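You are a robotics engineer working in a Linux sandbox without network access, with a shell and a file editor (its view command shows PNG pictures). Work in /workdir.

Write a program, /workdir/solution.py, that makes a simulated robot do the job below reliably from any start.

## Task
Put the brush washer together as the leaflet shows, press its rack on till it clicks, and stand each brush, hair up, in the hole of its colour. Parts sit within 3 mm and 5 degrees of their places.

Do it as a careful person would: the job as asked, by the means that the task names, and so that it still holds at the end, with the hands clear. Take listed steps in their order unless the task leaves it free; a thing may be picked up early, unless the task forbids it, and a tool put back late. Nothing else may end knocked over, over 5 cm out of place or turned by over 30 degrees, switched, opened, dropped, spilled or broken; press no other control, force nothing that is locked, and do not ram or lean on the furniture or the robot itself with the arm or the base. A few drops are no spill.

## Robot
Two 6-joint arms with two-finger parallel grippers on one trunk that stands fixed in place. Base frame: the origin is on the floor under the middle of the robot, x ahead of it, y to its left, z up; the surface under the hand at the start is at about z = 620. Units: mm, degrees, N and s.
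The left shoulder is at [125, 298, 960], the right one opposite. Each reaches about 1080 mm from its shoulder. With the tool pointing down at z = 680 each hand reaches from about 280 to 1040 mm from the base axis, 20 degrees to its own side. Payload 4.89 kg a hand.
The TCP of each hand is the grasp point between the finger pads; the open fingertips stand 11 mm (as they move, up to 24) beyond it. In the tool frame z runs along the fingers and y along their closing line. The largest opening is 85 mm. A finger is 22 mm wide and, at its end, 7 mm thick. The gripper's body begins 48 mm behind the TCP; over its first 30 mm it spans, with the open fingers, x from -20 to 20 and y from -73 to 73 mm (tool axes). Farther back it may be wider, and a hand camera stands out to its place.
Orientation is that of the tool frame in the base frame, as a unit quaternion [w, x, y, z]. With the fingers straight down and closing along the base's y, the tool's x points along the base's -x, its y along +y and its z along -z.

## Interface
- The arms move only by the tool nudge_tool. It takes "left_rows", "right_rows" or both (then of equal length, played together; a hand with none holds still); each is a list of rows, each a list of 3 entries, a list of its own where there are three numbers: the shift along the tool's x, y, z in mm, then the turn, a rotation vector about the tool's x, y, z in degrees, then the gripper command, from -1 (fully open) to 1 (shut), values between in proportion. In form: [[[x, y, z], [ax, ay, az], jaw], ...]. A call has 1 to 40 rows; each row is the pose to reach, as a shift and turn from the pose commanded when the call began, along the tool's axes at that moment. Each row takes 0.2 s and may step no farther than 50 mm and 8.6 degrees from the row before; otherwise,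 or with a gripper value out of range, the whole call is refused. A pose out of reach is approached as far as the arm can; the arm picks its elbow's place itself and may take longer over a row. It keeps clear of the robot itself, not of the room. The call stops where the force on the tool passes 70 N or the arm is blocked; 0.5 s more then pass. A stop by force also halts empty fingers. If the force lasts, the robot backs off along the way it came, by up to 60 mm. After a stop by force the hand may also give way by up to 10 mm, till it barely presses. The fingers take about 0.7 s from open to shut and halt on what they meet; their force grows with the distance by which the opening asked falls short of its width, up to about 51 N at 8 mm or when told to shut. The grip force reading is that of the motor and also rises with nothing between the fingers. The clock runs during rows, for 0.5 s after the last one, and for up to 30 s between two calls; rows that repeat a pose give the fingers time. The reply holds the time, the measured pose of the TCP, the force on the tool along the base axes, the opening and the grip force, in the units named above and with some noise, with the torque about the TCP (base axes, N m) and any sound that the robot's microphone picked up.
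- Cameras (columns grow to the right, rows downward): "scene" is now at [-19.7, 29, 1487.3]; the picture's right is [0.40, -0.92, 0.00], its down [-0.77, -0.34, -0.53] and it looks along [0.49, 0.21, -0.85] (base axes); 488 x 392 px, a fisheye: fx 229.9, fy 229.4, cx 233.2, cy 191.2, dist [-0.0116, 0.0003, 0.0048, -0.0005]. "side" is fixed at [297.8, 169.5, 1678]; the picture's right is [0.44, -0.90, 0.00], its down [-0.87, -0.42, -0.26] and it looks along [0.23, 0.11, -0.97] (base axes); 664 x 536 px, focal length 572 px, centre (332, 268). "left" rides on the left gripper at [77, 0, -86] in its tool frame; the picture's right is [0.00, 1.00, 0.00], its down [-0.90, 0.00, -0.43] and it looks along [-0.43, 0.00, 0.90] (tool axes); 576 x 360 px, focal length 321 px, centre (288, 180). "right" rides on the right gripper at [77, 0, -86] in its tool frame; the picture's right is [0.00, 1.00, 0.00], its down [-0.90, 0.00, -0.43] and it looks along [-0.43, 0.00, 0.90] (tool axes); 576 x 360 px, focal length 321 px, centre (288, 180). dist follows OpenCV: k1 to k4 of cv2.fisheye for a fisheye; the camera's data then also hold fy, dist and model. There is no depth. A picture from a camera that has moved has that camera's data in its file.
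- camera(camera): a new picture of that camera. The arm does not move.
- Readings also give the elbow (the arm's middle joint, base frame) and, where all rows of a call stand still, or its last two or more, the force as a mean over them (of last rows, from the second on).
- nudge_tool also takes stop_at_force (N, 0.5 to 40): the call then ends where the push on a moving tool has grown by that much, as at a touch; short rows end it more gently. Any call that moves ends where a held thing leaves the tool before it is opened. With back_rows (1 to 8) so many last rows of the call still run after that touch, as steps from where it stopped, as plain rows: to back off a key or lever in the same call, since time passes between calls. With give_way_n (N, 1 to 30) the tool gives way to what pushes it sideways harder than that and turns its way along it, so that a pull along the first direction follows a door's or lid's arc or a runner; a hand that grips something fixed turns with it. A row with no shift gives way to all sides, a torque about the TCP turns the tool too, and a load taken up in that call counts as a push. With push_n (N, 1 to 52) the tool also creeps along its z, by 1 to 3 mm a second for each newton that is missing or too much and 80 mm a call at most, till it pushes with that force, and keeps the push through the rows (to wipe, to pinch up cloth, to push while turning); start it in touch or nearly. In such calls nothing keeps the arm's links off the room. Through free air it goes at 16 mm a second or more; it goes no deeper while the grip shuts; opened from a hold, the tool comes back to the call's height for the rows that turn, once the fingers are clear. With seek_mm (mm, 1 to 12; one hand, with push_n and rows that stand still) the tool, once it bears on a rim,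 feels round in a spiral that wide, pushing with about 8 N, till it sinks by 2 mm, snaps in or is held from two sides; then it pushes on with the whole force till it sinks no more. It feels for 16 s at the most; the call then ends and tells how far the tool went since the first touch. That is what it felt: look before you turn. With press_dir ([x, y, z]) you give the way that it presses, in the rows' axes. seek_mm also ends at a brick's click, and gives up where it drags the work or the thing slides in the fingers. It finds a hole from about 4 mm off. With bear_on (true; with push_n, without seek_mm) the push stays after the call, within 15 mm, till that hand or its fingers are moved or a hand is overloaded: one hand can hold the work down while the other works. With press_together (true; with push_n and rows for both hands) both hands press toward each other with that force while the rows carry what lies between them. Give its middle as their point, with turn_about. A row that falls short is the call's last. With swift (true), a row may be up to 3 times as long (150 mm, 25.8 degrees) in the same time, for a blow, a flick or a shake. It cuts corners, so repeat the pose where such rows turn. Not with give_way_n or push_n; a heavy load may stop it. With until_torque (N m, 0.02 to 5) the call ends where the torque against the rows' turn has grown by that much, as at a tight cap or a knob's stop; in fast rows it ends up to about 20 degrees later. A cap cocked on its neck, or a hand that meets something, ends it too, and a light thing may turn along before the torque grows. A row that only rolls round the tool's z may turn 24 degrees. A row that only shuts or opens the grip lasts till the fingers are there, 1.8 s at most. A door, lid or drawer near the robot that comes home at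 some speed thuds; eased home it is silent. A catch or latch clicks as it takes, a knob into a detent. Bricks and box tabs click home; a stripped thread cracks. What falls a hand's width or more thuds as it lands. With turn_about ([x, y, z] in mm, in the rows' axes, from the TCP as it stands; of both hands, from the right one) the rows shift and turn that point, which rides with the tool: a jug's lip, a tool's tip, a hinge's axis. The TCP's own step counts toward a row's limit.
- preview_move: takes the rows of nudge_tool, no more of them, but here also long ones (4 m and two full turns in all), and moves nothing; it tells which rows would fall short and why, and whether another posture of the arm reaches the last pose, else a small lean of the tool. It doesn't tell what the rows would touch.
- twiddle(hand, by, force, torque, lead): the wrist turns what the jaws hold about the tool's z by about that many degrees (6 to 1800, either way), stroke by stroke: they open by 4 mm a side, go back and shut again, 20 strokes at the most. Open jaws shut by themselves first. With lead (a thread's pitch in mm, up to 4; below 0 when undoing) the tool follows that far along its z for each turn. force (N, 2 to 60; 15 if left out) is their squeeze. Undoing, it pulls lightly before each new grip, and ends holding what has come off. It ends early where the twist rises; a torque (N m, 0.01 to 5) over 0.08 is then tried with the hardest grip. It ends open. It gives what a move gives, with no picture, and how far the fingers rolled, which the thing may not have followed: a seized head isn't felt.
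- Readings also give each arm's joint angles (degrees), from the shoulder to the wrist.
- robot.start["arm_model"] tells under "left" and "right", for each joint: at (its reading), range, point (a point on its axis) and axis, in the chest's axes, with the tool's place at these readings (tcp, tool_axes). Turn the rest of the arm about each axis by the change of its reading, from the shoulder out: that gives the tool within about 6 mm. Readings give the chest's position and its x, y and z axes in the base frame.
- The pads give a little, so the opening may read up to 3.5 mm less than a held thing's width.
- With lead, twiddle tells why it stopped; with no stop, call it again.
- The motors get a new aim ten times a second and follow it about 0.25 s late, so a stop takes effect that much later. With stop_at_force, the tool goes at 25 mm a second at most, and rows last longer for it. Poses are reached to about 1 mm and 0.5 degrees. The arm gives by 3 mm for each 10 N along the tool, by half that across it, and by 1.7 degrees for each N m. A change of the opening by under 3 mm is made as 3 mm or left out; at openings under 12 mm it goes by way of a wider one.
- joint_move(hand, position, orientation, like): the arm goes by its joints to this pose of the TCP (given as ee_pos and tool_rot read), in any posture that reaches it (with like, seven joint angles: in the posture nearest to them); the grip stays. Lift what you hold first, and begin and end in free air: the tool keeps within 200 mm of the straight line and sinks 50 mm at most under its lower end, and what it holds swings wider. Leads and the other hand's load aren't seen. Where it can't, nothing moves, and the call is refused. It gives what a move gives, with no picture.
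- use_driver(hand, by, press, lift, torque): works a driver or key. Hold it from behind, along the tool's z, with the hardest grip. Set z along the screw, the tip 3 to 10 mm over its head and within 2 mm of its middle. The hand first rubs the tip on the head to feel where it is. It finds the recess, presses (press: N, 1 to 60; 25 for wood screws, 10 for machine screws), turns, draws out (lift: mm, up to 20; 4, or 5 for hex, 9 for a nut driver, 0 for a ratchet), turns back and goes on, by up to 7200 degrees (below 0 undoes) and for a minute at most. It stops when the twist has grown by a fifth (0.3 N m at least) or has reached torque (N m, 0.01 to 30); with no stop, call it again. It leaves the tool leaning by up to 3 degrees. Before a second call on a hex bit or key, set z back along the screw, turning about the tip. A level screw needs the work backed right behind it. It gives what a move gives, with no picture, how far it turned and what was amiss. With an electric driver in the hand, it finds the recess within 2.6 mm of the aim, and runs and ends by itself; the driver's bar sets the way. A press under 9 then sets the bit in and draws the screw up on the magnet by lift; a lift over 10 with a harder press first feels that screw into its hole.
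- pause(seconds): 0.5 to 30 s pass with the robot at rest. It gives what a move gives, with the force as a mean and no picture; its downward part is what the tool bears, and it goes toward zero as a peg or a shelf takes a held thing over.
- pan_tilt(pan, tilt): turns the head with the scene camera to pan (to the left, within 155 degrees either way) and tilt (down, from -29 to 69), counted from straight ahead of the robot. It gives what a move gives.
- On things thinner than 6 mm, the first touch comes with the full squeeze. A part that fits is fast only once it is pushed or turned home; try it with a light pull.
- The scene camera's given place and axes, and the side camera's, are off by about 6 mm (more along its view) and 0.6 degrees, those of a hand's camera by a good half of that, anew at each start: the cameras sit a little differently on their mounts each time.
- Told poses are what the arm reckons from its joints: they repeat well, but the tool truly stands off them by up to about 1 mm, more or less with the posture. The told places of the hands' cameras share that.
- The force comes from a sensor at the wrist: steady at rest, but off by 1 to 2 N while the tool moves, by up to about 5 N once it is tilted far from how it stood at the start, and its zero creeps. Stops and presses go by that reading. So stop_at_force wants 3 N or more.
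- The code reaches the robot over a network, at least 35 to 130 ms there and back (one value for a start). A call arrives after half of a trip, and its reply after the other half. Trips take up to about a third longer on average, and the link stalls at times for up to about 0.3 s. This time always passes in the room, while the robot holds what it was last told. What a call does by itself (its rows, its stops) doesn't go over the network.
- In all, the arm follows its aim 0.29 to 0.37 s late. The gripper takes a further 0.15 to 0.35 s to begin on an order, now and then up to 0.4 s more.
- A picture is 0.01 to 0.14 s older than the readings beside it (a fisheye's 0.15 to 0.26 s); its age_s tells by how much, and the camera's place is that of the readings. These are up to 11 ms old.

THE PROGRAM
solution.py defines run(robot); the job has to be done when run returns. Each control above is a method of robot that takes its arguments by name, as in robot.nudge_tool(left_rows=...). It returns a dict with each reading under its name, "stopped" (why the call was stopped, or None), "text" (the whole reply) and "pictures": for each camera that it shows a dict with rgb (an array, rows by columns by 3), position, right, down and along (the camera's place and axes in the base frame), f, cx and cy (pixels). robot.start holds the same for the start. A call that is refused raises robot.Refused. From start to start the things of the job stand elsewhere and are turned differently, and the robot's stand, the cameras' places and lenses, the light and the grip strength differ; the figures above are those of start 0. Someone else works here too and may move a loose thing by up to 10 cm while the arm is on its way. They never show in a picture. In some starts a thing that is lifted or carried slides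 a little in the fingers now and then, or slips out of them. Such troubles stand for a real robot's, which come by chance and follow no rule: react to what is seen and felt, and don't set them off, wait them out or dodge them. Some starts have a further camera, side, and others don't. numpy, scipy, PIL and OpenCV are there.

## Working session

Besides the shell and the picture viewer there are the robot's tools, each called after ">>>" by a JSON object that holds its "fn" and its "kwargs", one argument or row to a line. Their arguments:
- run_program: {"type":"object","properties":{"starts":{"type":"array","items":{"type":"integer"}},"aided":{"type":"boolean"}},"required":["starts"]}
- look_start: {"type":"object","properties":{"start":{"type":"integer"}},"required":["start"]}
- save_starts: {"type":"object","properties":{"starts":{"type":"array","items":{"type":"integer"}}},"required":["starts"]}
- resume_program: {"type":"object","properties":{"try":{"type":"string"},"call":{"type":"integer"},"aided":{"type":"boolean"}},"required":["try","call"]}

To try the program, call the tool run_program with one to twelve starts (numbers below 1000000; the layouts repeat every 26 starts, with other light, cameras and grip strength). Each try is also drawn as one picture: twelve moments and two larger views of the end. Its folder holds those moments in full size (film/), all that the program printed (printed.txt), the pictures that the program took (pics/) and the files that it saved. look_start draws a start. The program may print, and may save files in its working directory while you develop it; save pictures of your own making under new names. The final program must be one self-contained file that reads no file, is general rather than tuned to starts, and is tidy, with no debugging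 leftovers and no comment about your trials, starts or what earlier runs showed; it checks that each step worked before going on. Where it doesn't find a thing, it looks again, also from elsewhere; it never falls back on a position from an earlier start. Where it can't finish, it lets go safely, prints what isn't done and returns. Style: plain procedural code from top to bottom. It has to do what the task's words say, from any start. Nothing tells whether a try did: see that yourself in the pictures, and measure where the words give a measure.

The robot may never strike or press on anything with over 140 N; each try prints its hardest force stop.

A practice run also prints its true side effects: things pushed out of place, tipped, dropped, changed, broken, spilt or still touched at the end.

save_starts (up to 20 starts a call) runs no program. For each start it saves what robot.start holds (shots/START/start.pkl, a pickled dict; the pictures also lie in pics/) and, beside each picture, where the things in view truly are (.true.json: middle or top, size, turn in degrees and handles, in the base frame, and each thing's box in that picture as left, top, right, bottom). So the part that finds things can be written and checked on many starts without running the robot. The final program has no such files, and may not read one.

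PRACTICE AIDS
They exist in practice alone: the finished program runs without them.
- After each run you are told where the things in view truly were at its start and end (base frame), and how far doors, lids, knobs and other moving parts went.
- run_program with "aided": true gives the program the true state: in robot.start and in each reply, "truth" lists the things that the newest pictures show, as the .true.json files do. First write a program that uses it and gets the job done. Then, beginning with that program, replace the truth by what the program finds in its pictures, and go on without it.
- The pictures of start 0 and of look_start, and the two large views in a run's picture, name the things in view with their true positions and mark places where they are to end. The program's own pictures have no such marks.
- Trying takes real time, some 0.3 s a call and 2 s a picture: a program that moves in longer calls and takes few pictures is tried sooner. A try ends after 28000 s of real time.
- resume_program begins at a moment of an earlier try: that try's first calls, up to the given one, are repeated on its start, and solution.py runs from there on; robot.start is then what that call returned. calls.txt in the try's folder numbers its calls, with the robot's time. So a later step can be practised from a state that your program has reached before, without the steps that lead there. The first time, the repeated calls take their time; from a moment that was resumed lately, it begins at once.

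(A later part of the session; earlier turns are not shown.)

```bash
cd /workdir && ls dev && wc -l dev/p*.py && cat dev/build.sh
```

```text
a.py
build.sh
c1.py
ed.py
g1.py
g2.pkl
g2.py
g3.py
g4.py
geo.py
geo_base.py
lg.sh
m180.py
mont.py
off.py
ortho.py
p0_dev.py
p1_base.py
p2_arm.py
p3_see.py
p4_look.py
p5_job.py
summ.py
t_board.py
t_drop.py
t_kin.py
t_plan.py
t_search.py
t_search2.py
t_table.py
why.py
x_pass.py
xlib.py
   45 dev/p0_dev.py
  231 dev/p1_base.py
  342 dev/p2_arm.py
  396 dev/p3_see.py
  228 dev/p4_look.py
  527 dev/p5_job.py
 1769 total
#!/bin/bash
# usage: build.sh dev|final [job file] [out]
cd /workdir/dev
job=${2:-p5_job.py}; out=${3:-/workdir/solution.py}
if [ "$1" = final ]; then
  cat p1_base.py p2_arm.py p3_see.py p4_look.py $job | sed -E 's/^from p[0-9]_[a-z]+ import \*$/\n/' | grep -v '#DEV' > $out
else
  cat p1_base.py p0_dev.py p2_arm.py p3_see.py p4_look.py $job | sed -E 's/^from p[0-9]_[a-z]+ import \*$/\n/' > $out
fi
python3 -m py_compile $out && wc -l $out
```

```bash
cd /workdir && cat dev/p1_base.py dev/p0_dev.py
```

```text
"""Assembles the brush washer and stands the brushes in its rack.

Poses are 4 x 4 matrices in mm. The frames of the board and of the basin have their origin on the board under the
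basin's middle, x toward the rack's socket, y to the left and z up. A part's frame has its origin in the middle of its
underside, x along its length, y through its thickness and z up as it is to stand.
"""
import heapq
import itertools
import re
from functools import lru_cache
from types import SimpleNamespace

import cv2
import numpy as np
from numpy.linalg import inv
from scipy.spatial.transform import Rotation

HANDS = ('left', 'right')
state = SimpleNamespace()


class Trouble(Exception):
    """A step did not work."""


# ---------------------------------------------------------------- poses

def pose(d):
    """A pose from six numbers: a shift and a rotation vector in degrees."""
    T = np.eye(4)
    T[:3, :3] = cv2.Rodrigues(np.radians(np.asarray(d[3:], float)))[0]
    T[:3, 3] = d[:3]
    return T


def twist(T):
    """The six numbers of a pose."""
    return np.r_[T[:3, 3], np.degrees(Rotation.from_matrix(T[:3, :3]).as_rotvec())]


def shift(x=0, y=0, z=0):
    T = np.eye(4)
    T[:3, 3] = x, y, z
    return T


def turn(x=0, y=0, z=0):
    return pose((0, 0, 0, x, y, z))


def apply(T, points):
    return np.asarray(points, float) @ T[:3, :3].T + T[:3, 3]


def apart(A, B):
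    """The distance and the angle between two poses."""
    d = twist(inv(A) @ B)
    return np.linalg.norm(d[:3]), np.linalg.norm(d[3:])


def unit(v):
    return v / np.maximum(np.linalg.norm(v, axis=-1, keepdims=True), 1e-9)


def level(T):
    """The upright pose with the same place and heading."""
    return shift(*T[:3, 3]) @ turn(z=np.degrees(np.arctan2(T[1, 0], T[0, 0])))


def unrolled(T):
    """The pose rolled about its z so that its y is level."""
    return T @ turn(z=np.degrees(np.arctan2(-T[2, 1], -T[2, 0])))


def other(hand):
    return HANDS[1 - HANDS.index(hand)]


# ---------------------------------------------------------------- shapes

def box(x0, x1, y0, y1, z0, z1):
    return np.sort(np.array([[x0, y0, z0], [x1, y1, z1]], float), axis=0)


def lattice(boxes, count=2):
    """Points spread evenly through each box: its corners, unless more are asked for."""
    shares = np.array(list(itertools.product(np.linspace(0, 1, count), repeat=3)))
    return boxes[:, :1] + shares * (boxes[:, 1:] - boxes[:, :1])


def basin_boxes():
    back, front, rim, floor, wall = 45.3, -104.5, 70, 5.2, 3.55
    middle = (back + front) / 2
    boxes = [box(front, back, -105, 105, 0, floor), box(back, 105.6, -80, 80, 0, 6.8),
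             box(back, 65.9, -80, 80, 6.8, 13.8), box(101.5, 105.6, -80, 80, 6.8, 13.8)]
    for s in (-1, 1):
        boxes += [box(front + wall, back - wall, s * 105, s * (105 - wall), floor, rim),
                  box(65.9, 101.5, s * 76, s * 80, 6.8, 13.8),
                  box(middle + s * 2.6, middle + s * 6.4, wall - 105, wall - 100, floor, rim)]
    for x, s in ((front, 1), (back, -1)):
        inner = x + s * wall
        boxes += [box(x, inner, -105, 40.2, floor, rim), box(x, inner, 49.8, 105, floor, rim),
                  box(x, inner, 40.2, 49.8, floor, 59)]
        boxes += [box(inner, inner + s * 5, t * 2.6, t * 6.4, floor, rim) for t in (-1, 1)]
    return boxes


def long_divider_boxes():
    boxes = [box(-70.3, 70.3, -1.9, 1.9, 0, 64.8)]
    for s in (-1, 1):
        boxes += [box(s * 20.2, s * 49.8, -1.9, 1.9, 64.8, 81), box(s * 2.6, s * 6.3, -1.9, -6.9, 0, 64.8)]
    return boxes


def comb_boxes():
    boxes = [box(-82.9, 82.9, -3.85, 3.85, 0, 16), box(-30, 30, -3.85, 3.85, 16, 30)]
    for s in (-1, 1):
        boxes += [box(s * 37.7, s * 49.9, -3.85, 3.85, 16, 30), box(s * 54.1, s * 82.9, -3.85, 3.85, 16, 30)]
        boxes += [box(s * 76.2, s * 82.9, t * 3.85, t * 7.8, 0, 7.4) for t in (-1, 1)]
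    return boxes


def board_boxes():
    """The board, the table under it, the rails of the brushes and the blocks that hold parts upright."""
    boxes = [box(-165, 165, -440, 440, -9, 0), box(-210, 510, -500, 500, -629, -9)]
    boxes += [box(x - 3, x + 3, -342, -196, 0, 21) for x in (-79, 3)]
    for x, span in ((80, 50), (-5, 30), (-108, 55)):
        boxes += [box(x - 12, x + 12, y - 8, y + 8, 0, 15) for y in (240 - span, 240 + span)]
    return boxes


RINGS = {'red': -52.0, 'yellow': 0.0, 'green': 52.0}
BRUSHES = {colour + ' brush': x for colour, x in RINGS.items()}
RACK_TOP, HOLE_FLOOR = 62, 8
HANDLE = np.array([[0, 2.8], [20, 3.7], [50, 4.6], [80, 5.15], [110, 5.45], [143, 5.15]])   # place along it, radius
SHAPES = {name: np.array(boxes) for name, boxes in {
    'basin': basin_boxes(),
    'long divider': long_divider_boxes(),
    'short divider': [box(-48.6, 48.6, -1.9, 1.9, 0, 64.8), box(-14.8, 14.8, -1.9, 1.9, 64.8, 81)],
    'scrub plate': [box(-69.7, 69.7, -45.8, 45.8, 0, 3.9), box(-13.9, 13.9, 23.6, 29.2, 3.9, 82)],
    'comb': comb_boxes(),
    'rack': [box(-75, 75, -16.85, 16.85, 0, RACK_TOP)],
    **{name: [box(-4, 4, -4, 4, 0, 40), box(-5.4, 5.4, -5.4, 5.4, 40, 143), box(-4, 4, -4, 4, 143, 195)]
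       for name in BRUSHES},
}.items()}
COLOURS = {'basin': 'grey', 'long divider': 'blue', 'short divider': 'blue', 'scrub plate': 'teal', 'comb': 'grey',
           'rack': 'grey', **{name: name.split()[0] for name in BRUSHES}}
SEATS = {'long divider': shift(-29.6, 0, 5), 'short divider': shift(-29.6, -51.6, 5) @ turn(z=90),
         'scrub plate': shift(-29.6, 53.9, 5), 'comb': shift(-29.6, 45, 59), 'rack': shift(83.7, 0, 6.8) @ turn(z=-90)}
UPRIGHT, ON_END, FLAT = [np.eye(4)], [turn(y=90), turn(y=-90)], [turn(x=90), turn(x=-90)]
RESTS = {'basin': UPRIGHT, 'long divider': UPRIGHT + FLAT, 'short divider': UPRIGHT + FLAT[:1],
         'scrub plate': UPRIGHT + [turn(x=-102), turn(x=132)], 'comb': UPRIGHT + [turn(x=100)] + ON_END[:1],
         'rack': UPRIGHT + FLAT[:1] + ON_END[:1], **dict.fromkeys(BRUSHES, ON_END[:1])}   # how a part can rest
STEPS = list(SEATS) + list(BRUSHES)
REVERSIBLE = ('short divider', 'comb')

BOARD = np.array(board_boxes())
TABLE_TOP, BOARD_THICKNESS, RAIL_HEIGHT = 620, 9, 15
ROOM = np.array([box(520, 700, -1500, 1100, -629, 2000), box(-1500, 700, 890, 1100, -629, 2000),
                 box(-1500, -400, -1500, -780, -629, 230)])   # two walls and a workbench
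LAMP, LAMP_PLACE = np.array([box(-175, 175, -7, 97, -122, 122)]), shift(-476, 376, 870) @ turn(z=-8) @ turn(x=4)
TRUNK = np.array([box(-120, 170, -555, 555, -230, -160), box(-125, -35, -45, 45, -160, 450),
                  box(-140, 40, -90, 90, 450, 640)])
LEAFLET_WIDTH, LEAFLET_DEPTH, LEAFLET_HEIGHT = 420, 193, 265


def middle(name):
    return (SHAPES[name].min((0, 1)) + SHAPES[name].max((0, 1))) / 2


def centre(name, T):
    return apply(T, middle(name))


def circle(place, radius, count=10):
    """A level circle as short straight pieces."""
    a = np.linspace(0, 2 * np.pi, count + 1)
    rim = place + radius / np.cos(np.pi / count) ** 0.8 * np.c_[np.cos(a), np.sin(a), 0 * a]
    return np.stack([rim[:-1], rim[1:]], 1)


@lru_cache(None)
def creases(name):
    """The edges of a part, as short pieces given by their two ends."""
    boxes, found, axes = SHAPES[name], {}, np.eye(3)
    quadrants = 0.02 * np.array(list(itertools.product((-1, 1), repeat=2)))
    longest = 16 if name == 'basin' else 10
    for b, a in itertools.product(boxes, range(3)):
        u, v = (a + 1) % 3, (a + 2) % 3
        cuts = np.unique(np.clip(boxes[:, :, a], b[0, a], b[1, a]))
        for cu, cv in itertools.product(b[:, u], b[:, v]):
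            foot = cu * axes[u] + cv * axes[v]
            stretches = foot + np.outer((cuts[1:] + cuts[:-1]) / 2, axes[a])
            probes = (stretches[:, None] + quadrants @ axes[[u, v]])[:, :, None]
            filled = ((probes > boxes[:, 0]) & (probes < boxes[:, 1])).all(-1).any(-1).sum(-1)
            for is_edge, run in itertools.groupby(range(len(stretches)), lambda i: filled[i] % 2):
                run = list(run)
                low, high = cuts[run[0]], cuts[run[-1] + 1]
                ends = foot + np.outer(np.linspace(low, high, int(np.ceil((high - low) / longest)) + 1), axes[a])
                if is_edge:
                    found.update({tuple(np.round(p + q, 2)): (p, q) for p, q in zip(ends, ends[1:])})
    pieces = np.array(list(found.values()))
    if name == 'rack':
        pieces = np.concatenate([pieces] + [circle([x, 0, RACK_TOP + 0.05], 12.25) for x in RINGS.values()])
    return pieces


def edges(name, eye):
    """The edges that a part shows to a point in its frame. A brush shows its handle, whose ends count four times."""
    if name not in BRUSHES:
        return creases(name)
    z = np.linspace(0, HANDLE[-1, 0], 15)
    axis, radius, near = np.outer(z, [0, 0, 1]), np.interp(z, *HANDLE.T)[:, None], unit(eye * [1, 1, 0])
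    sides = np.stack([axis + s * radius * np.cross(near, [0, 0, 1]) for s in (-1, 1)], 1)
    ends = [sides[0] + 0.8 * radius[0] * near * np.sign(eye[2]), sides[-1] + 0.9 * radius[-1] * near]
    return np.concatenate([np.stack([sides[:-1], sides[1:]], 2).reshape(-1, 2, 3), ends * 4])


@lru_cache(None)
def lumps(name):
    """The convex pieces of a part that have its colour, as points."""
    if name not in BRUSHES:
        return lattice(SHAPES[name])
    rims = [circle([0, 0, z], radius)[:, 0] for z, radius in HANDLE]
    return np.array([np.r_[a, b] for a, b in zip(rims, rims[1:])])


def resting(name, attitude):
    """The pose of a part that is turned like this and rests with its middle over the origin."""
    T = attitude @ shift(*-middle(name))
    return shift(z=-apply(T, lattice(SHAPES[name]))[..., 2].min()) @ T
import time as _time
DEV = {'n': 0, 't0': _time.time(), 'pics': True, 'dir': '.'}
def log(*a):
    import numpy as np
    def f(x):
        if isinstance(x, np.ndarray): return np.array2string(np.round(x, 2), max_line_width=200, suppress_small=True)
        if isinstance(x, float): return '%.2f' % x
        return str(x)
    with open(DEV['dir'] + '/log.txt', 'a') as o:
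        o.write('%6.1f c%d ' % (state.reading.get('clock', 0), DEV.get('calls', 0)) + ' '.join(map(f, a)) + '\n')
def remarks():
    keys = ('clock', 'left_', 'right_', 'chest', 'head', 'left joints allow', 'right joints allow')
    return ' | '.join(l for l in state.reading['text'].split('\n') if l.strip() and not l.startswith(keys))
def overlay(name, T, view, s=1.5):
    im = cv2.resize((255 * (np.clip(view.rgb[:, :, ::-1], 0, 255) / 255.) ** .7).astype(np.uint8), None, fx=s, fy=s, interpolation=cv2.INTER_CUBIC)
    C = eye(view)
    pieces = apply(T, edges(name, apply(inv(T), C[:3, 3])))
    ok = in_sight(pieces.mean(1), C[:3, 3], screens(name), view.arms) & (apply(inv(C), pieces)[..., 2].min(1) > 20)
    if name not in BRUSHES: ok &= in_sight(pieces.mean(1), C[:3, 3], [(T, SHAPES[name])], slack=0)
    for p, q in project(view, pieces[ok]):
        p, q = p * .75 + q * .25, p * .25 + q * .75
        cv2.line(im, tuple((((p + .5) * s - .5) * 16).astype(int).tolist()), tuple((((q + .5) * s - .5) * 16).astype(int).tolist()), (255, 0, 255), 1, cv2.LINE_AA, 4)
    return cv2.rotate(im, cv2.ROTATE_180)
def show(name, T, views, share, weight, x):
    DEV['n'] += 1
    log('  fit', DEV['n'], name, len(views), 'share', float(share), 'w', round(weight), 'x', x[:6], 'at', twist(T), *(['mount', x[6:12]] if abs(x[6]) > .01 else []))
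    if DEV['pics']:
        cv2.imwrite(DEV['dir'] + '/f%03d.jpg' % DEV['n'], np.concatenate([overlay(name, T, v) for v in views[-2:]], 1), [1, 85])
class counted:
    def __init__(self, robot): self.r = robot
    def __getattr__(self, k):
        v = getattr(self.r, k)
        if k in ('start', 'Refused'): return v
        def call(**kw):
            DEV['calls'] = DEV.get('calls', 0) + 1
            out = v(**kw)
            if k == 'camera' and DEV['pics']:
                import pickle
                pic = out['pictures'][kw['camera']]
                keep = {a: b for a, b in vars(state).items() if a != 'robot'}
                keep['reading'] = {a: b for a, b in state.reading.items() if a != 'pictures'}
                pickle.dump((kw['camera'], pic, keep), open('c%03d.pkl' % DEV['calls'], 'wb'))
                log('snap', kw['camera'], 'cpu', _time.process_time())
            return out
        return call
```

```bash
cd /workdir && cat dev/p2_arm.py
```

```text
from p1_base import *
# ---------------------------------------------------------------- the arms as a model

UPPER_ARM, FOREARM, SIDEWAYS, WRIST, HAND_LENGTH = 425, 392, 134, 100, 242
JOINT_RANGE = np.array([[-165, -90, 12, -60, 25, -170], [165, 107, 158, 266, 155, 170]])
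PARKING = np.array([[-25, -15, 120, 105, 90, -25], [-25, 48, 60, 108, 90, -25], [-88, 10, 110, 120, 90, -88],
                    [0, -32, 140, 108, 90, 0], [-160, -58, 18, -40, 90, -160]], float)
MIRRORS = {'right': np.eye(4), 'left': np.diag([1.0, -1, 1, 1])}
DOWN = turn(y=180)
OPEN = 85
SAG = 20   # room that is left under a load, in case it slides in the fingers


def rod(a, b, radius):
    """A row of overlapping balls, each as x, y, z, radius."""
    count = int(np.ceil(np.linalg.norm(np.subtract(a, b)) / radius)) + 1
    return np.c_[np.linspace(a, b, count), np.full(count, radius)]


def carry(T, balls):
    return np.c_[apply(T, balls[:, :3]), balls[:, 3]]


LINKS = [np.r_[rod((0, 0, -130), (0, 0, 20), 72), rod((0, 40, 0), (0, 158, 0), 66)],
         np.r_[rod((0, 138, 70), (0, 138, 400), 58), rod((0, 30, 425), (0, 150, 425), 66)],
         np.r_[rod((0, 7, 40), (0, 7, 330), 46), rod((0, -10, 392), (0, 30, 392), 50),
               [(x, -22, z, 32) for x in (-21, 21) for z in (-21, 21)]],
         rod((-15, 134, 0), (60, 134, 0), 50),
         rod((0, 0, 20), (0, 0, -70), 48)]


def fingertip(opening):
    """How far the fingertips stand beyond the TCP."""
    return np.sqrt(57.5 ** 2 - (opening / 2 - 5.5) ** 2) - 33


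@lru_cache(None)
def hand_balls(opening):
    """The gripper and its camera, in the tool's frame."""
    h, tip = opening / 2, fingertip(opening)
    knuckle = (h + 25.7, tip - 51)
    finger = [rod((x, h + 3.75, tip - 3.75), (x, h + 3.75, tip - 34), 3.75)[::2] for x in (-7.3, 0, 7.3)]
    finger += [[[x, h + y, tip - 0.5, 0.5] for x in (-10, 10) for y in (0.5, 6.5)],
               rod((0, h + 7, tip - 15), (0, h + 12, tip - 40), 7)]
    finger += [rod((x, h + 7.7, tip - 44), (x, 13, -77), 8) for x in (-12, 12)]
    finger += [rod((0, h + 12, tip - 46), (0, *knuckle), 11),
               rod((0, *knuckle), (0, 55 + opening / 12, -63 - opening / 3.5), 13)]
    finger = np.concatenate(finger)
    body = [rod((0, -25, -69), (0, 25, -69), 22), rod((0, 0, -112), (0, 0, -140), 44),
            [[82, 0, -97, 36], [50, 0, -125, 22]]]
    return np.concatenate([finger, finger * [1, -1, 1, 1], *body])


@lru_cache(None)
def part_balls(name):
    """Balls over the surface of a part."""
    points = [np.array(list(itertools.product(*[np.linspace(lo, hi, int((hi - lo) / 12) + 2) for lo, hi in b.T])))
              for b in SHAPES[name]]
    points = np.concatenate(points)
    points = points[np.unique(np.round(points / 10), axis=0, return_index=True)[1]]
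    return np.c_[points, np.full(len(points), 2.0)]


def chain(hand, q):
    """The frames of the arm's links, and the tool's pose. The left arm is the mirror image of the right one."""
    frames = [state.shoulders[hand] @ MIRRORS[hand] @ turn(z=q[0])]
    for step in (turn(y=q[1]), shift(z=UPPER_ARM) @ turn(y=q[2]), shift(z=FOREARM) @ turn(y=-q[3]),
                 shift(WRIST, SIDEWAYS, 0) @ turn(x=90 - q[4])):
        frames.append(frames[-1] @ step)
    return frames, frames[-1] @ shift(z=-HAND_LENGTH) @ turn(z=-q[5]) @ DOWN @ MIRRORS[hand]


def reaches_backward(q):
    """Whether an arm has its wrist behind its shoulder."""
    return UPPER_ARM * np.sin(np.radians(q[1])) + FOREARM * np.sin(np.radians(q[1] + q[2])) < 0


def solve(hand, T):
    """The joint angles for a tool pose in the arm's present posture, or None."""
    T = MIRRORS[hand] @ inv(state.shoulders[hand]) @ T @ MIRRORS[hand]
    along = T[:3, 2]
    wrist = T[:3, 3] - HAND_LENGTH * along
    radius = np.hypot(wrist[0], wrist[1])
    if radius < SIDEWAYS + 25:
        return None
    aside = np.arcsin(SIDEWAYS / radius)
    swing = np.arctan2(wrist[1], wrist[0]) - (np.pi - aside if state.backward[hand] else aside)
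    out, side = np.array([np.cos(swing), np.sin(swing), 0]), np.array([-np.sin(swing), np.cos(swing), 0])
    pitch = np.arctan2(-along @ out, -along[2])
    link = np.cos(pitch) * out - [0, 0, np.sin(pitch)]
    reach = wrist - WRIST * link
    r, z = reach @ out, reach[2]
    bend = (r * r + z * z - UPPER_ARM ** 2 - FOREARM ** 2) / (2 * UPPER_ARM * FOREARM)
    if abs(bend) >= 1:
        return None
    elbow = np.arccos(bend)
    lift = np.arctan2(r, z) - np.arctan2(FOREARM * np.sin(elbow), UPPER_ARM + FOREARM * bend)
    q = np.degrees([swing, lift, elbow, lift + elbow - pitch, np.arccos(np.clip(along @ side, -1, 1)),
                    np.arctan2(link @ T[:3, 1], -link @ T[:3, 0])])
    low, high = state.ranges[hand]
    q = (q - low) % 360 + low
    return q if (q <= high).all() else None


def arm_balls(hand, q, opening, load=None):
    """Balls over each link, over the hand, and over its load (a part's name and its pose in the tool's frame)."""
    frames, T = chain(hand, q)
    groups = [carry(F, link) for F, link in zip(frames, LINKS)] + [carry(T, hand_balls(round(opening)))]
    return groups + [carry(shift(z=-sag) @ T @ load[1], part_balls(load[0])) for sag in (0, SAG) if load]


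def arm_now(hand, loaded=True):
    return np.concatenate(arm_balls(hand, joints(hand), width(hand), state.held[hand] if loaded else None))


# ---------------------------------------------------------------- keeping clear

def leaflet_solids():
    """The leaflet stands like a tent. Until it has been seen, a wider one stands in for it."""
    known = state.leaflet is not None
    T = state.leaflet if known else state.board @ shift(275, 0, -BOARD_THICKNESS)
    half = LEAFLET_WIDTH / 2 + (8 if known else 130)
    lean = np.degrees(np.arctan2(LEAFLET_DEPTH / 2, LEAFLET_HEIGHT))
    slope = np.hypot(LEAFLET_DEPTH / 2, LEAFLET_HEIGHT)
    return [(T @ shift(x=-LEAFLET_DEPTH / 2) @ turn(y=lean), np.array([box(-5, 40, -half, half, 0, slope + 5)])),
            (T, np.array([box(-20, LEAFLET_DEPTH / 2, -half, half, 0, LEAFLET_HEIGHT - 40)]))]


def surroundings(without=(), more=None):
    """All that the arm has to keep clear of, as boxes. Parts that are being looked for may stand anywhere."""
    places = {name: T for name, T in {**state.places, **(more or {})}.items() if name not in without}
    solids = [(state.board, BOARD), (state.board, ROOM), (state.board @ LAMP_PLACE, LAMP), (state.chest, TRUNK)]
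    solids += leaflet_solids() + [(T, SHAPES[name]) for name, T in places.items()]
    if state.searching:
        solids.append((state.board, np.array([box(-210, 250, -500, 500, 0, 90)])))
    frames = np.array([inv(T @ shift(*b.mean(0))) for T, boxes in solids for b in boxes])
    halves = np.concatenate([(boxes[:, 1] - boxes[:, 0]) / 2 for _, boxes in solids])
    return frames[:, :3].reshape(-1, 4).T, halves


def gap_to_things(balls, world):
    frames, halves = world
    outside = np.abs((balls[:, :3] @ frames[:3] + frames[3]).reshape(len(balls), -1, 3)) - halves
    beyond = np.maximum(outside, 0)
    distance = np.sqrt(np.einsum('ijk,ijk->ij', beyond, beyond).min(1))
    inside = distance == 0
    distance[inside] = outside[inside].max(2).min(1)
    return (distance - balls[:, 3]).min()


def gap_between(a, b):
    squares = (a[:, :3] ** 2).sum(1)[:, None] + (b[:, :3] ** 2).sum(1) - 2 * a[:, :3] @ b[:, :3].T
    return (np.sqrt(np.maximum(squares, 0)) - a[:, 3:] - b[:, 3]).min()


def clearance(hand, q, opening, load, world, neighbour):
    """The least gap from the arm to the things, to itself and to the balls of the other arm."""
    if q is None:
        return -np.inf
    base, upper, fore, *outer = arm_balls(hand, q, opening, load)
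    tip = np.concatenate(outer)
    moving = np.concatenate([upper[2:], fore, tip])
    return min(gap_to_things(moving, world), gap_between(moving, neighbour),
               gap_between(tip, np.r_[base, upper[:-2]]) + 5, gap_between(np.concatenate(outer[2:]), fore) + 10)


def joint_line(hand, a, b, step):
    """Joint angles along the straight line from a to b, close enough for the tool to move by about a step."""
    probes = [chain(hand, q)[1] for q in np.linspace(a, b, 7)]
    longest = max(max(d / step, angle / (step / 6)) for d, angle in map(apart, probes, probes[1:]))
    return np.linspace(a, b, int(np.ceil(max(6 * longest, np.abs(b - a).max() / 8))) + 2)[1:]


def ways(hand, a, b):
    """Lists of corners that a way from a to b may take: straight, over the top, swung inward, by chance."""
    yield [a, b]
    A, B = chain(hand, a)[1], chain(hand, b)[1]
    for rise, back in ((50, 0), (110, 0), (0, 70), (180, 0), (100, 70), (260, 0)):
        above = [solve(hand, shift(z=max(min(A[2, 3], B[2, 3]) + rise - T[2, 3], rise / 3)) @ T @ shift(z=-back))
                 for T in (A, B)]
        if any(q is not None for q in above):
            yield [a, *(q for q in above if q is not None), b]
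    for swing in (15, 25, 40):
        yield [a, np.r_[swing, a[1:]], np.r_[swing, b[1:]], b]
    for spread in np.linspace(5, 60, 600):
        count = state.random.integers(1, 3)
        via = a + np.sort(state.random.uniform(0, 1, (count, 1)), axis=0) * (b - a)
        via += state.random.normal(0, spread, (count, 6)) * [0.5, 0.5, 0.6, 1, 0.5, 1]
        yield [a, *np.clip(via, *state.ranges[hand]), b]


def find_way(hand, goal):
    """A clear way to these joint angles, as its corners, or None. It may be tight only near its ends."""
    start = joints(hand)
    scene = (width(hand), state.held[hand], surroundings(), arm_now(other(hand)))
    ends = [(chain(hand, q)[1], clearance(hand, q, *scene) - 2) for q in (start, goal)]

    def is_clear(q):
        T = chain(hand, q)[1]
        need = min([22] + [gap + 0.1 * np.linalg.norm(T[:3, 3] - end[:3, 3]) for end, gap in ends])
        same = q if np.abs(q - start).max() < 10 else solve(hand, T)
        return same is not None and np.abs(same - q).max() < 1 and clearance(hand, q, *scene) >= need

    for way in ways(hand, start, goal):
        if all(map(is_clear, way[1:-1])):
            line = np.concatenate([joint_line(hand, a, b, 20) for a, b in zip(way, way[1:])])
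            if all(map(is_clear, state.random.permutation(line))):
                return way
    return None


def choose_home(hand):
    """Finds where an arm can wait. One that cannot get its elbow forward past the lamp keeps it back."""
    if joints(hand)[1] < -10 and not find_way(hand, PARKING[1]):
        state.ranges[hand][1, 1] = 0
    world, far = surroundings(), np.array([[0, 0, -1e4, 0]])
    for q in PARKING:
        away = apart(chain(hand, q)[1], state.board)[0]
        if away > 450 and clearance(hand, q, OPEN, None, world, far) > 30 and find_way(hand, q):
            state.homes[hand], state.parked[hand] = q, np.concatenate(arm_balls(hand, q, OPEN))
            return


# ---------------------------------------------------------------- moving

def tool(hand):
    w, x, y, z = state.reading[hand + '_tool_rot']
    T = shift(*state.reading[hand + '_ee_pos'])
    T[:3, :3] = Rotation.from_quat([x, y, z, w]).as_matrix()
    return T


def joints(hand):
    return np.delete(np.array(state.reading[hand + '_joint angles'], float), 2)


def width(hand):
    return float(np.clip(state.reading[hand + '_width'], 0, OPEN))


def force(hand):
    return np.array(state.reading[hand + '_wrist_force'], float)


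def note(reading):
    """Takes in a new reading, and notices a click or the loss of a part."""
    state.reading = reading
    state.clicked |= bool(re.search('heard:.*(click|snap)', reading['text']))
    for hand, load in state.held.items():
        if load and (width(hand) < 0.4 * state.spans[hand] or 'left the tool' in (reading['stopped'] or '')):
            state.held[hand], state.aim[hand] = None, tool(hand)
            state.last_seen[load[0]] = centre(load[0], tool(hand) @ load[1])
            raise Trouble(f'the {load[0]} slipped out of the fingers')


def rest(seconds=0.5):
    note(state.robot.pause(seconds=seconds))


def nudge(hand, poses, **options):
    """One call that takes the tool through these poses. Gives why it stopped early, or None."""
    jaw = 1 - 2 * state.opening[hand] / OPEN
    steps = [twist(inv(state.aim[hand]) @ T).tolist() for T in poses]
    reading = state.robot.nudge_tool(**{hand + '_rows': [[d[:3], d[3:], jaw] for d in steps]}, **options)
    state.reading = reading; log('nudge', hand, len(poses), options, 'off', *np.round(apart(poses[-1], tool(hand)), 1), force(hand), width(hand), joints(hand).round(), remarks()) #DEV
    note(reading)
    distance, angle = apart(poses[-1], tool(hand))
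    unloaded = np.linalg.norm(force(hand)) < 5
    lost = reading['stopped'] or 'push_n' in options or unloaded and (distance > 1.8 or angle > 0.8)
    state.aim[hand] = tool(hand) if lost else poses[-1] @ pose(0.3 * twist(inv(poses[-1]) @ tool(hand)))
    return reading['stopped']


def follow(hand, poses, **options):
    """Takes the tool through any number of poses. Gives why it stopped early, or None."""
    while poses:
        count = len(list(itertools.takewhile(lambda T: apart(state.aim[hand], T)[1] < 110, poses[:40])))
        stopped = nudge(hand, poses[:count], **options)
        if stopped:
            return stopped
        poses = poses[count:]
    return None


def line(A, B, step):
    d = twist(inv(A) @ B)
    count = int(np.ceil(max(np.linalg.norm(d[:3]) / step, np.linalg.norm(d[3:]) / 5, 1)))
    return [A @ pose(d * k / count) for k in range(1, count + 1)]


def move(hand, T, step=12, **options):
    """Moves the tool in a straight line. Gives why it stopped early, or None."""
    return follow(hand, line(state.aim[hand], T, step), **options)


def set_fingers(hand, opening):
    if opening != state.opening[hand]:
        state.opening[hand] = opening
        nudge(hand, [state.aim[hand]] * 3)


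def travel(hand, T):
    """Takes the tool to a pose by a clear way. False if there is none, or if the arm fell short."""
    goal = solve(hand, T)
    way = None if goal is None else find_way(hand, goal)
    if way is None:
        log('no way', hand, goal) #DEV
        return False
    poses = line(state.aim[hand], chain(hand, way[0])[1], 30)
    for a, b in zip(way, way[1:]):
        for q in joint_line(hand, a, b, 26 if state.held[hand] else 36):
            U = chain(hand, q)[1]
            poses += line(poses[-1], U, 14 if U[2, 3] < state.board[2, 3] + 130 else 45)
        poses.append(poses[-1])
    stopped = follow(hand, poses)
    if stopped:
        raise Trouble(f'the {hand} arm was stopped on its way: {stopped}')
    distance, angle = apart(tool(hand), T)
    return distance < 6 and angle < 3


def rise(hand):
    """Draws a hand that is low up and away: a loaded one straight up, an empty one back along its fingers first."""
    load = state.held[hand]
    lowest = arm_balls(hand, joints(hand), width(hand), load)[-1][:, 2].min()
    height = state.board[2, 3] + (70 if load else 130) - lowest
    if height > 0:
        back = state.aim[hand] @ shift(z=0 if load else -25)
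        poses = line(state.aim[hand], back, 5) + line(back, shift(z=height) @ back, 5)
        scene = (width(hand), None, surroundings(), arm_now(other(hand)))
        least = min(clearance(hand, joints(hand), *scene), 5) - 2
        poses = list(itertools.takewhile(lambda T: clearance(hand, solve(hand, T), *scene) > least, poses))
        follow(hand, poses, stop_at_force=25)


def is_home(hand):
    return np.abs(joints(hand) - state.homes[hand]).max() < 5


def go_home(hand):
    if not is_home(hand) and not travel(hand, chain(hand, state.homes[hand])[1]):
        raise Trouble(f'the {hand} arm found no way back')
```

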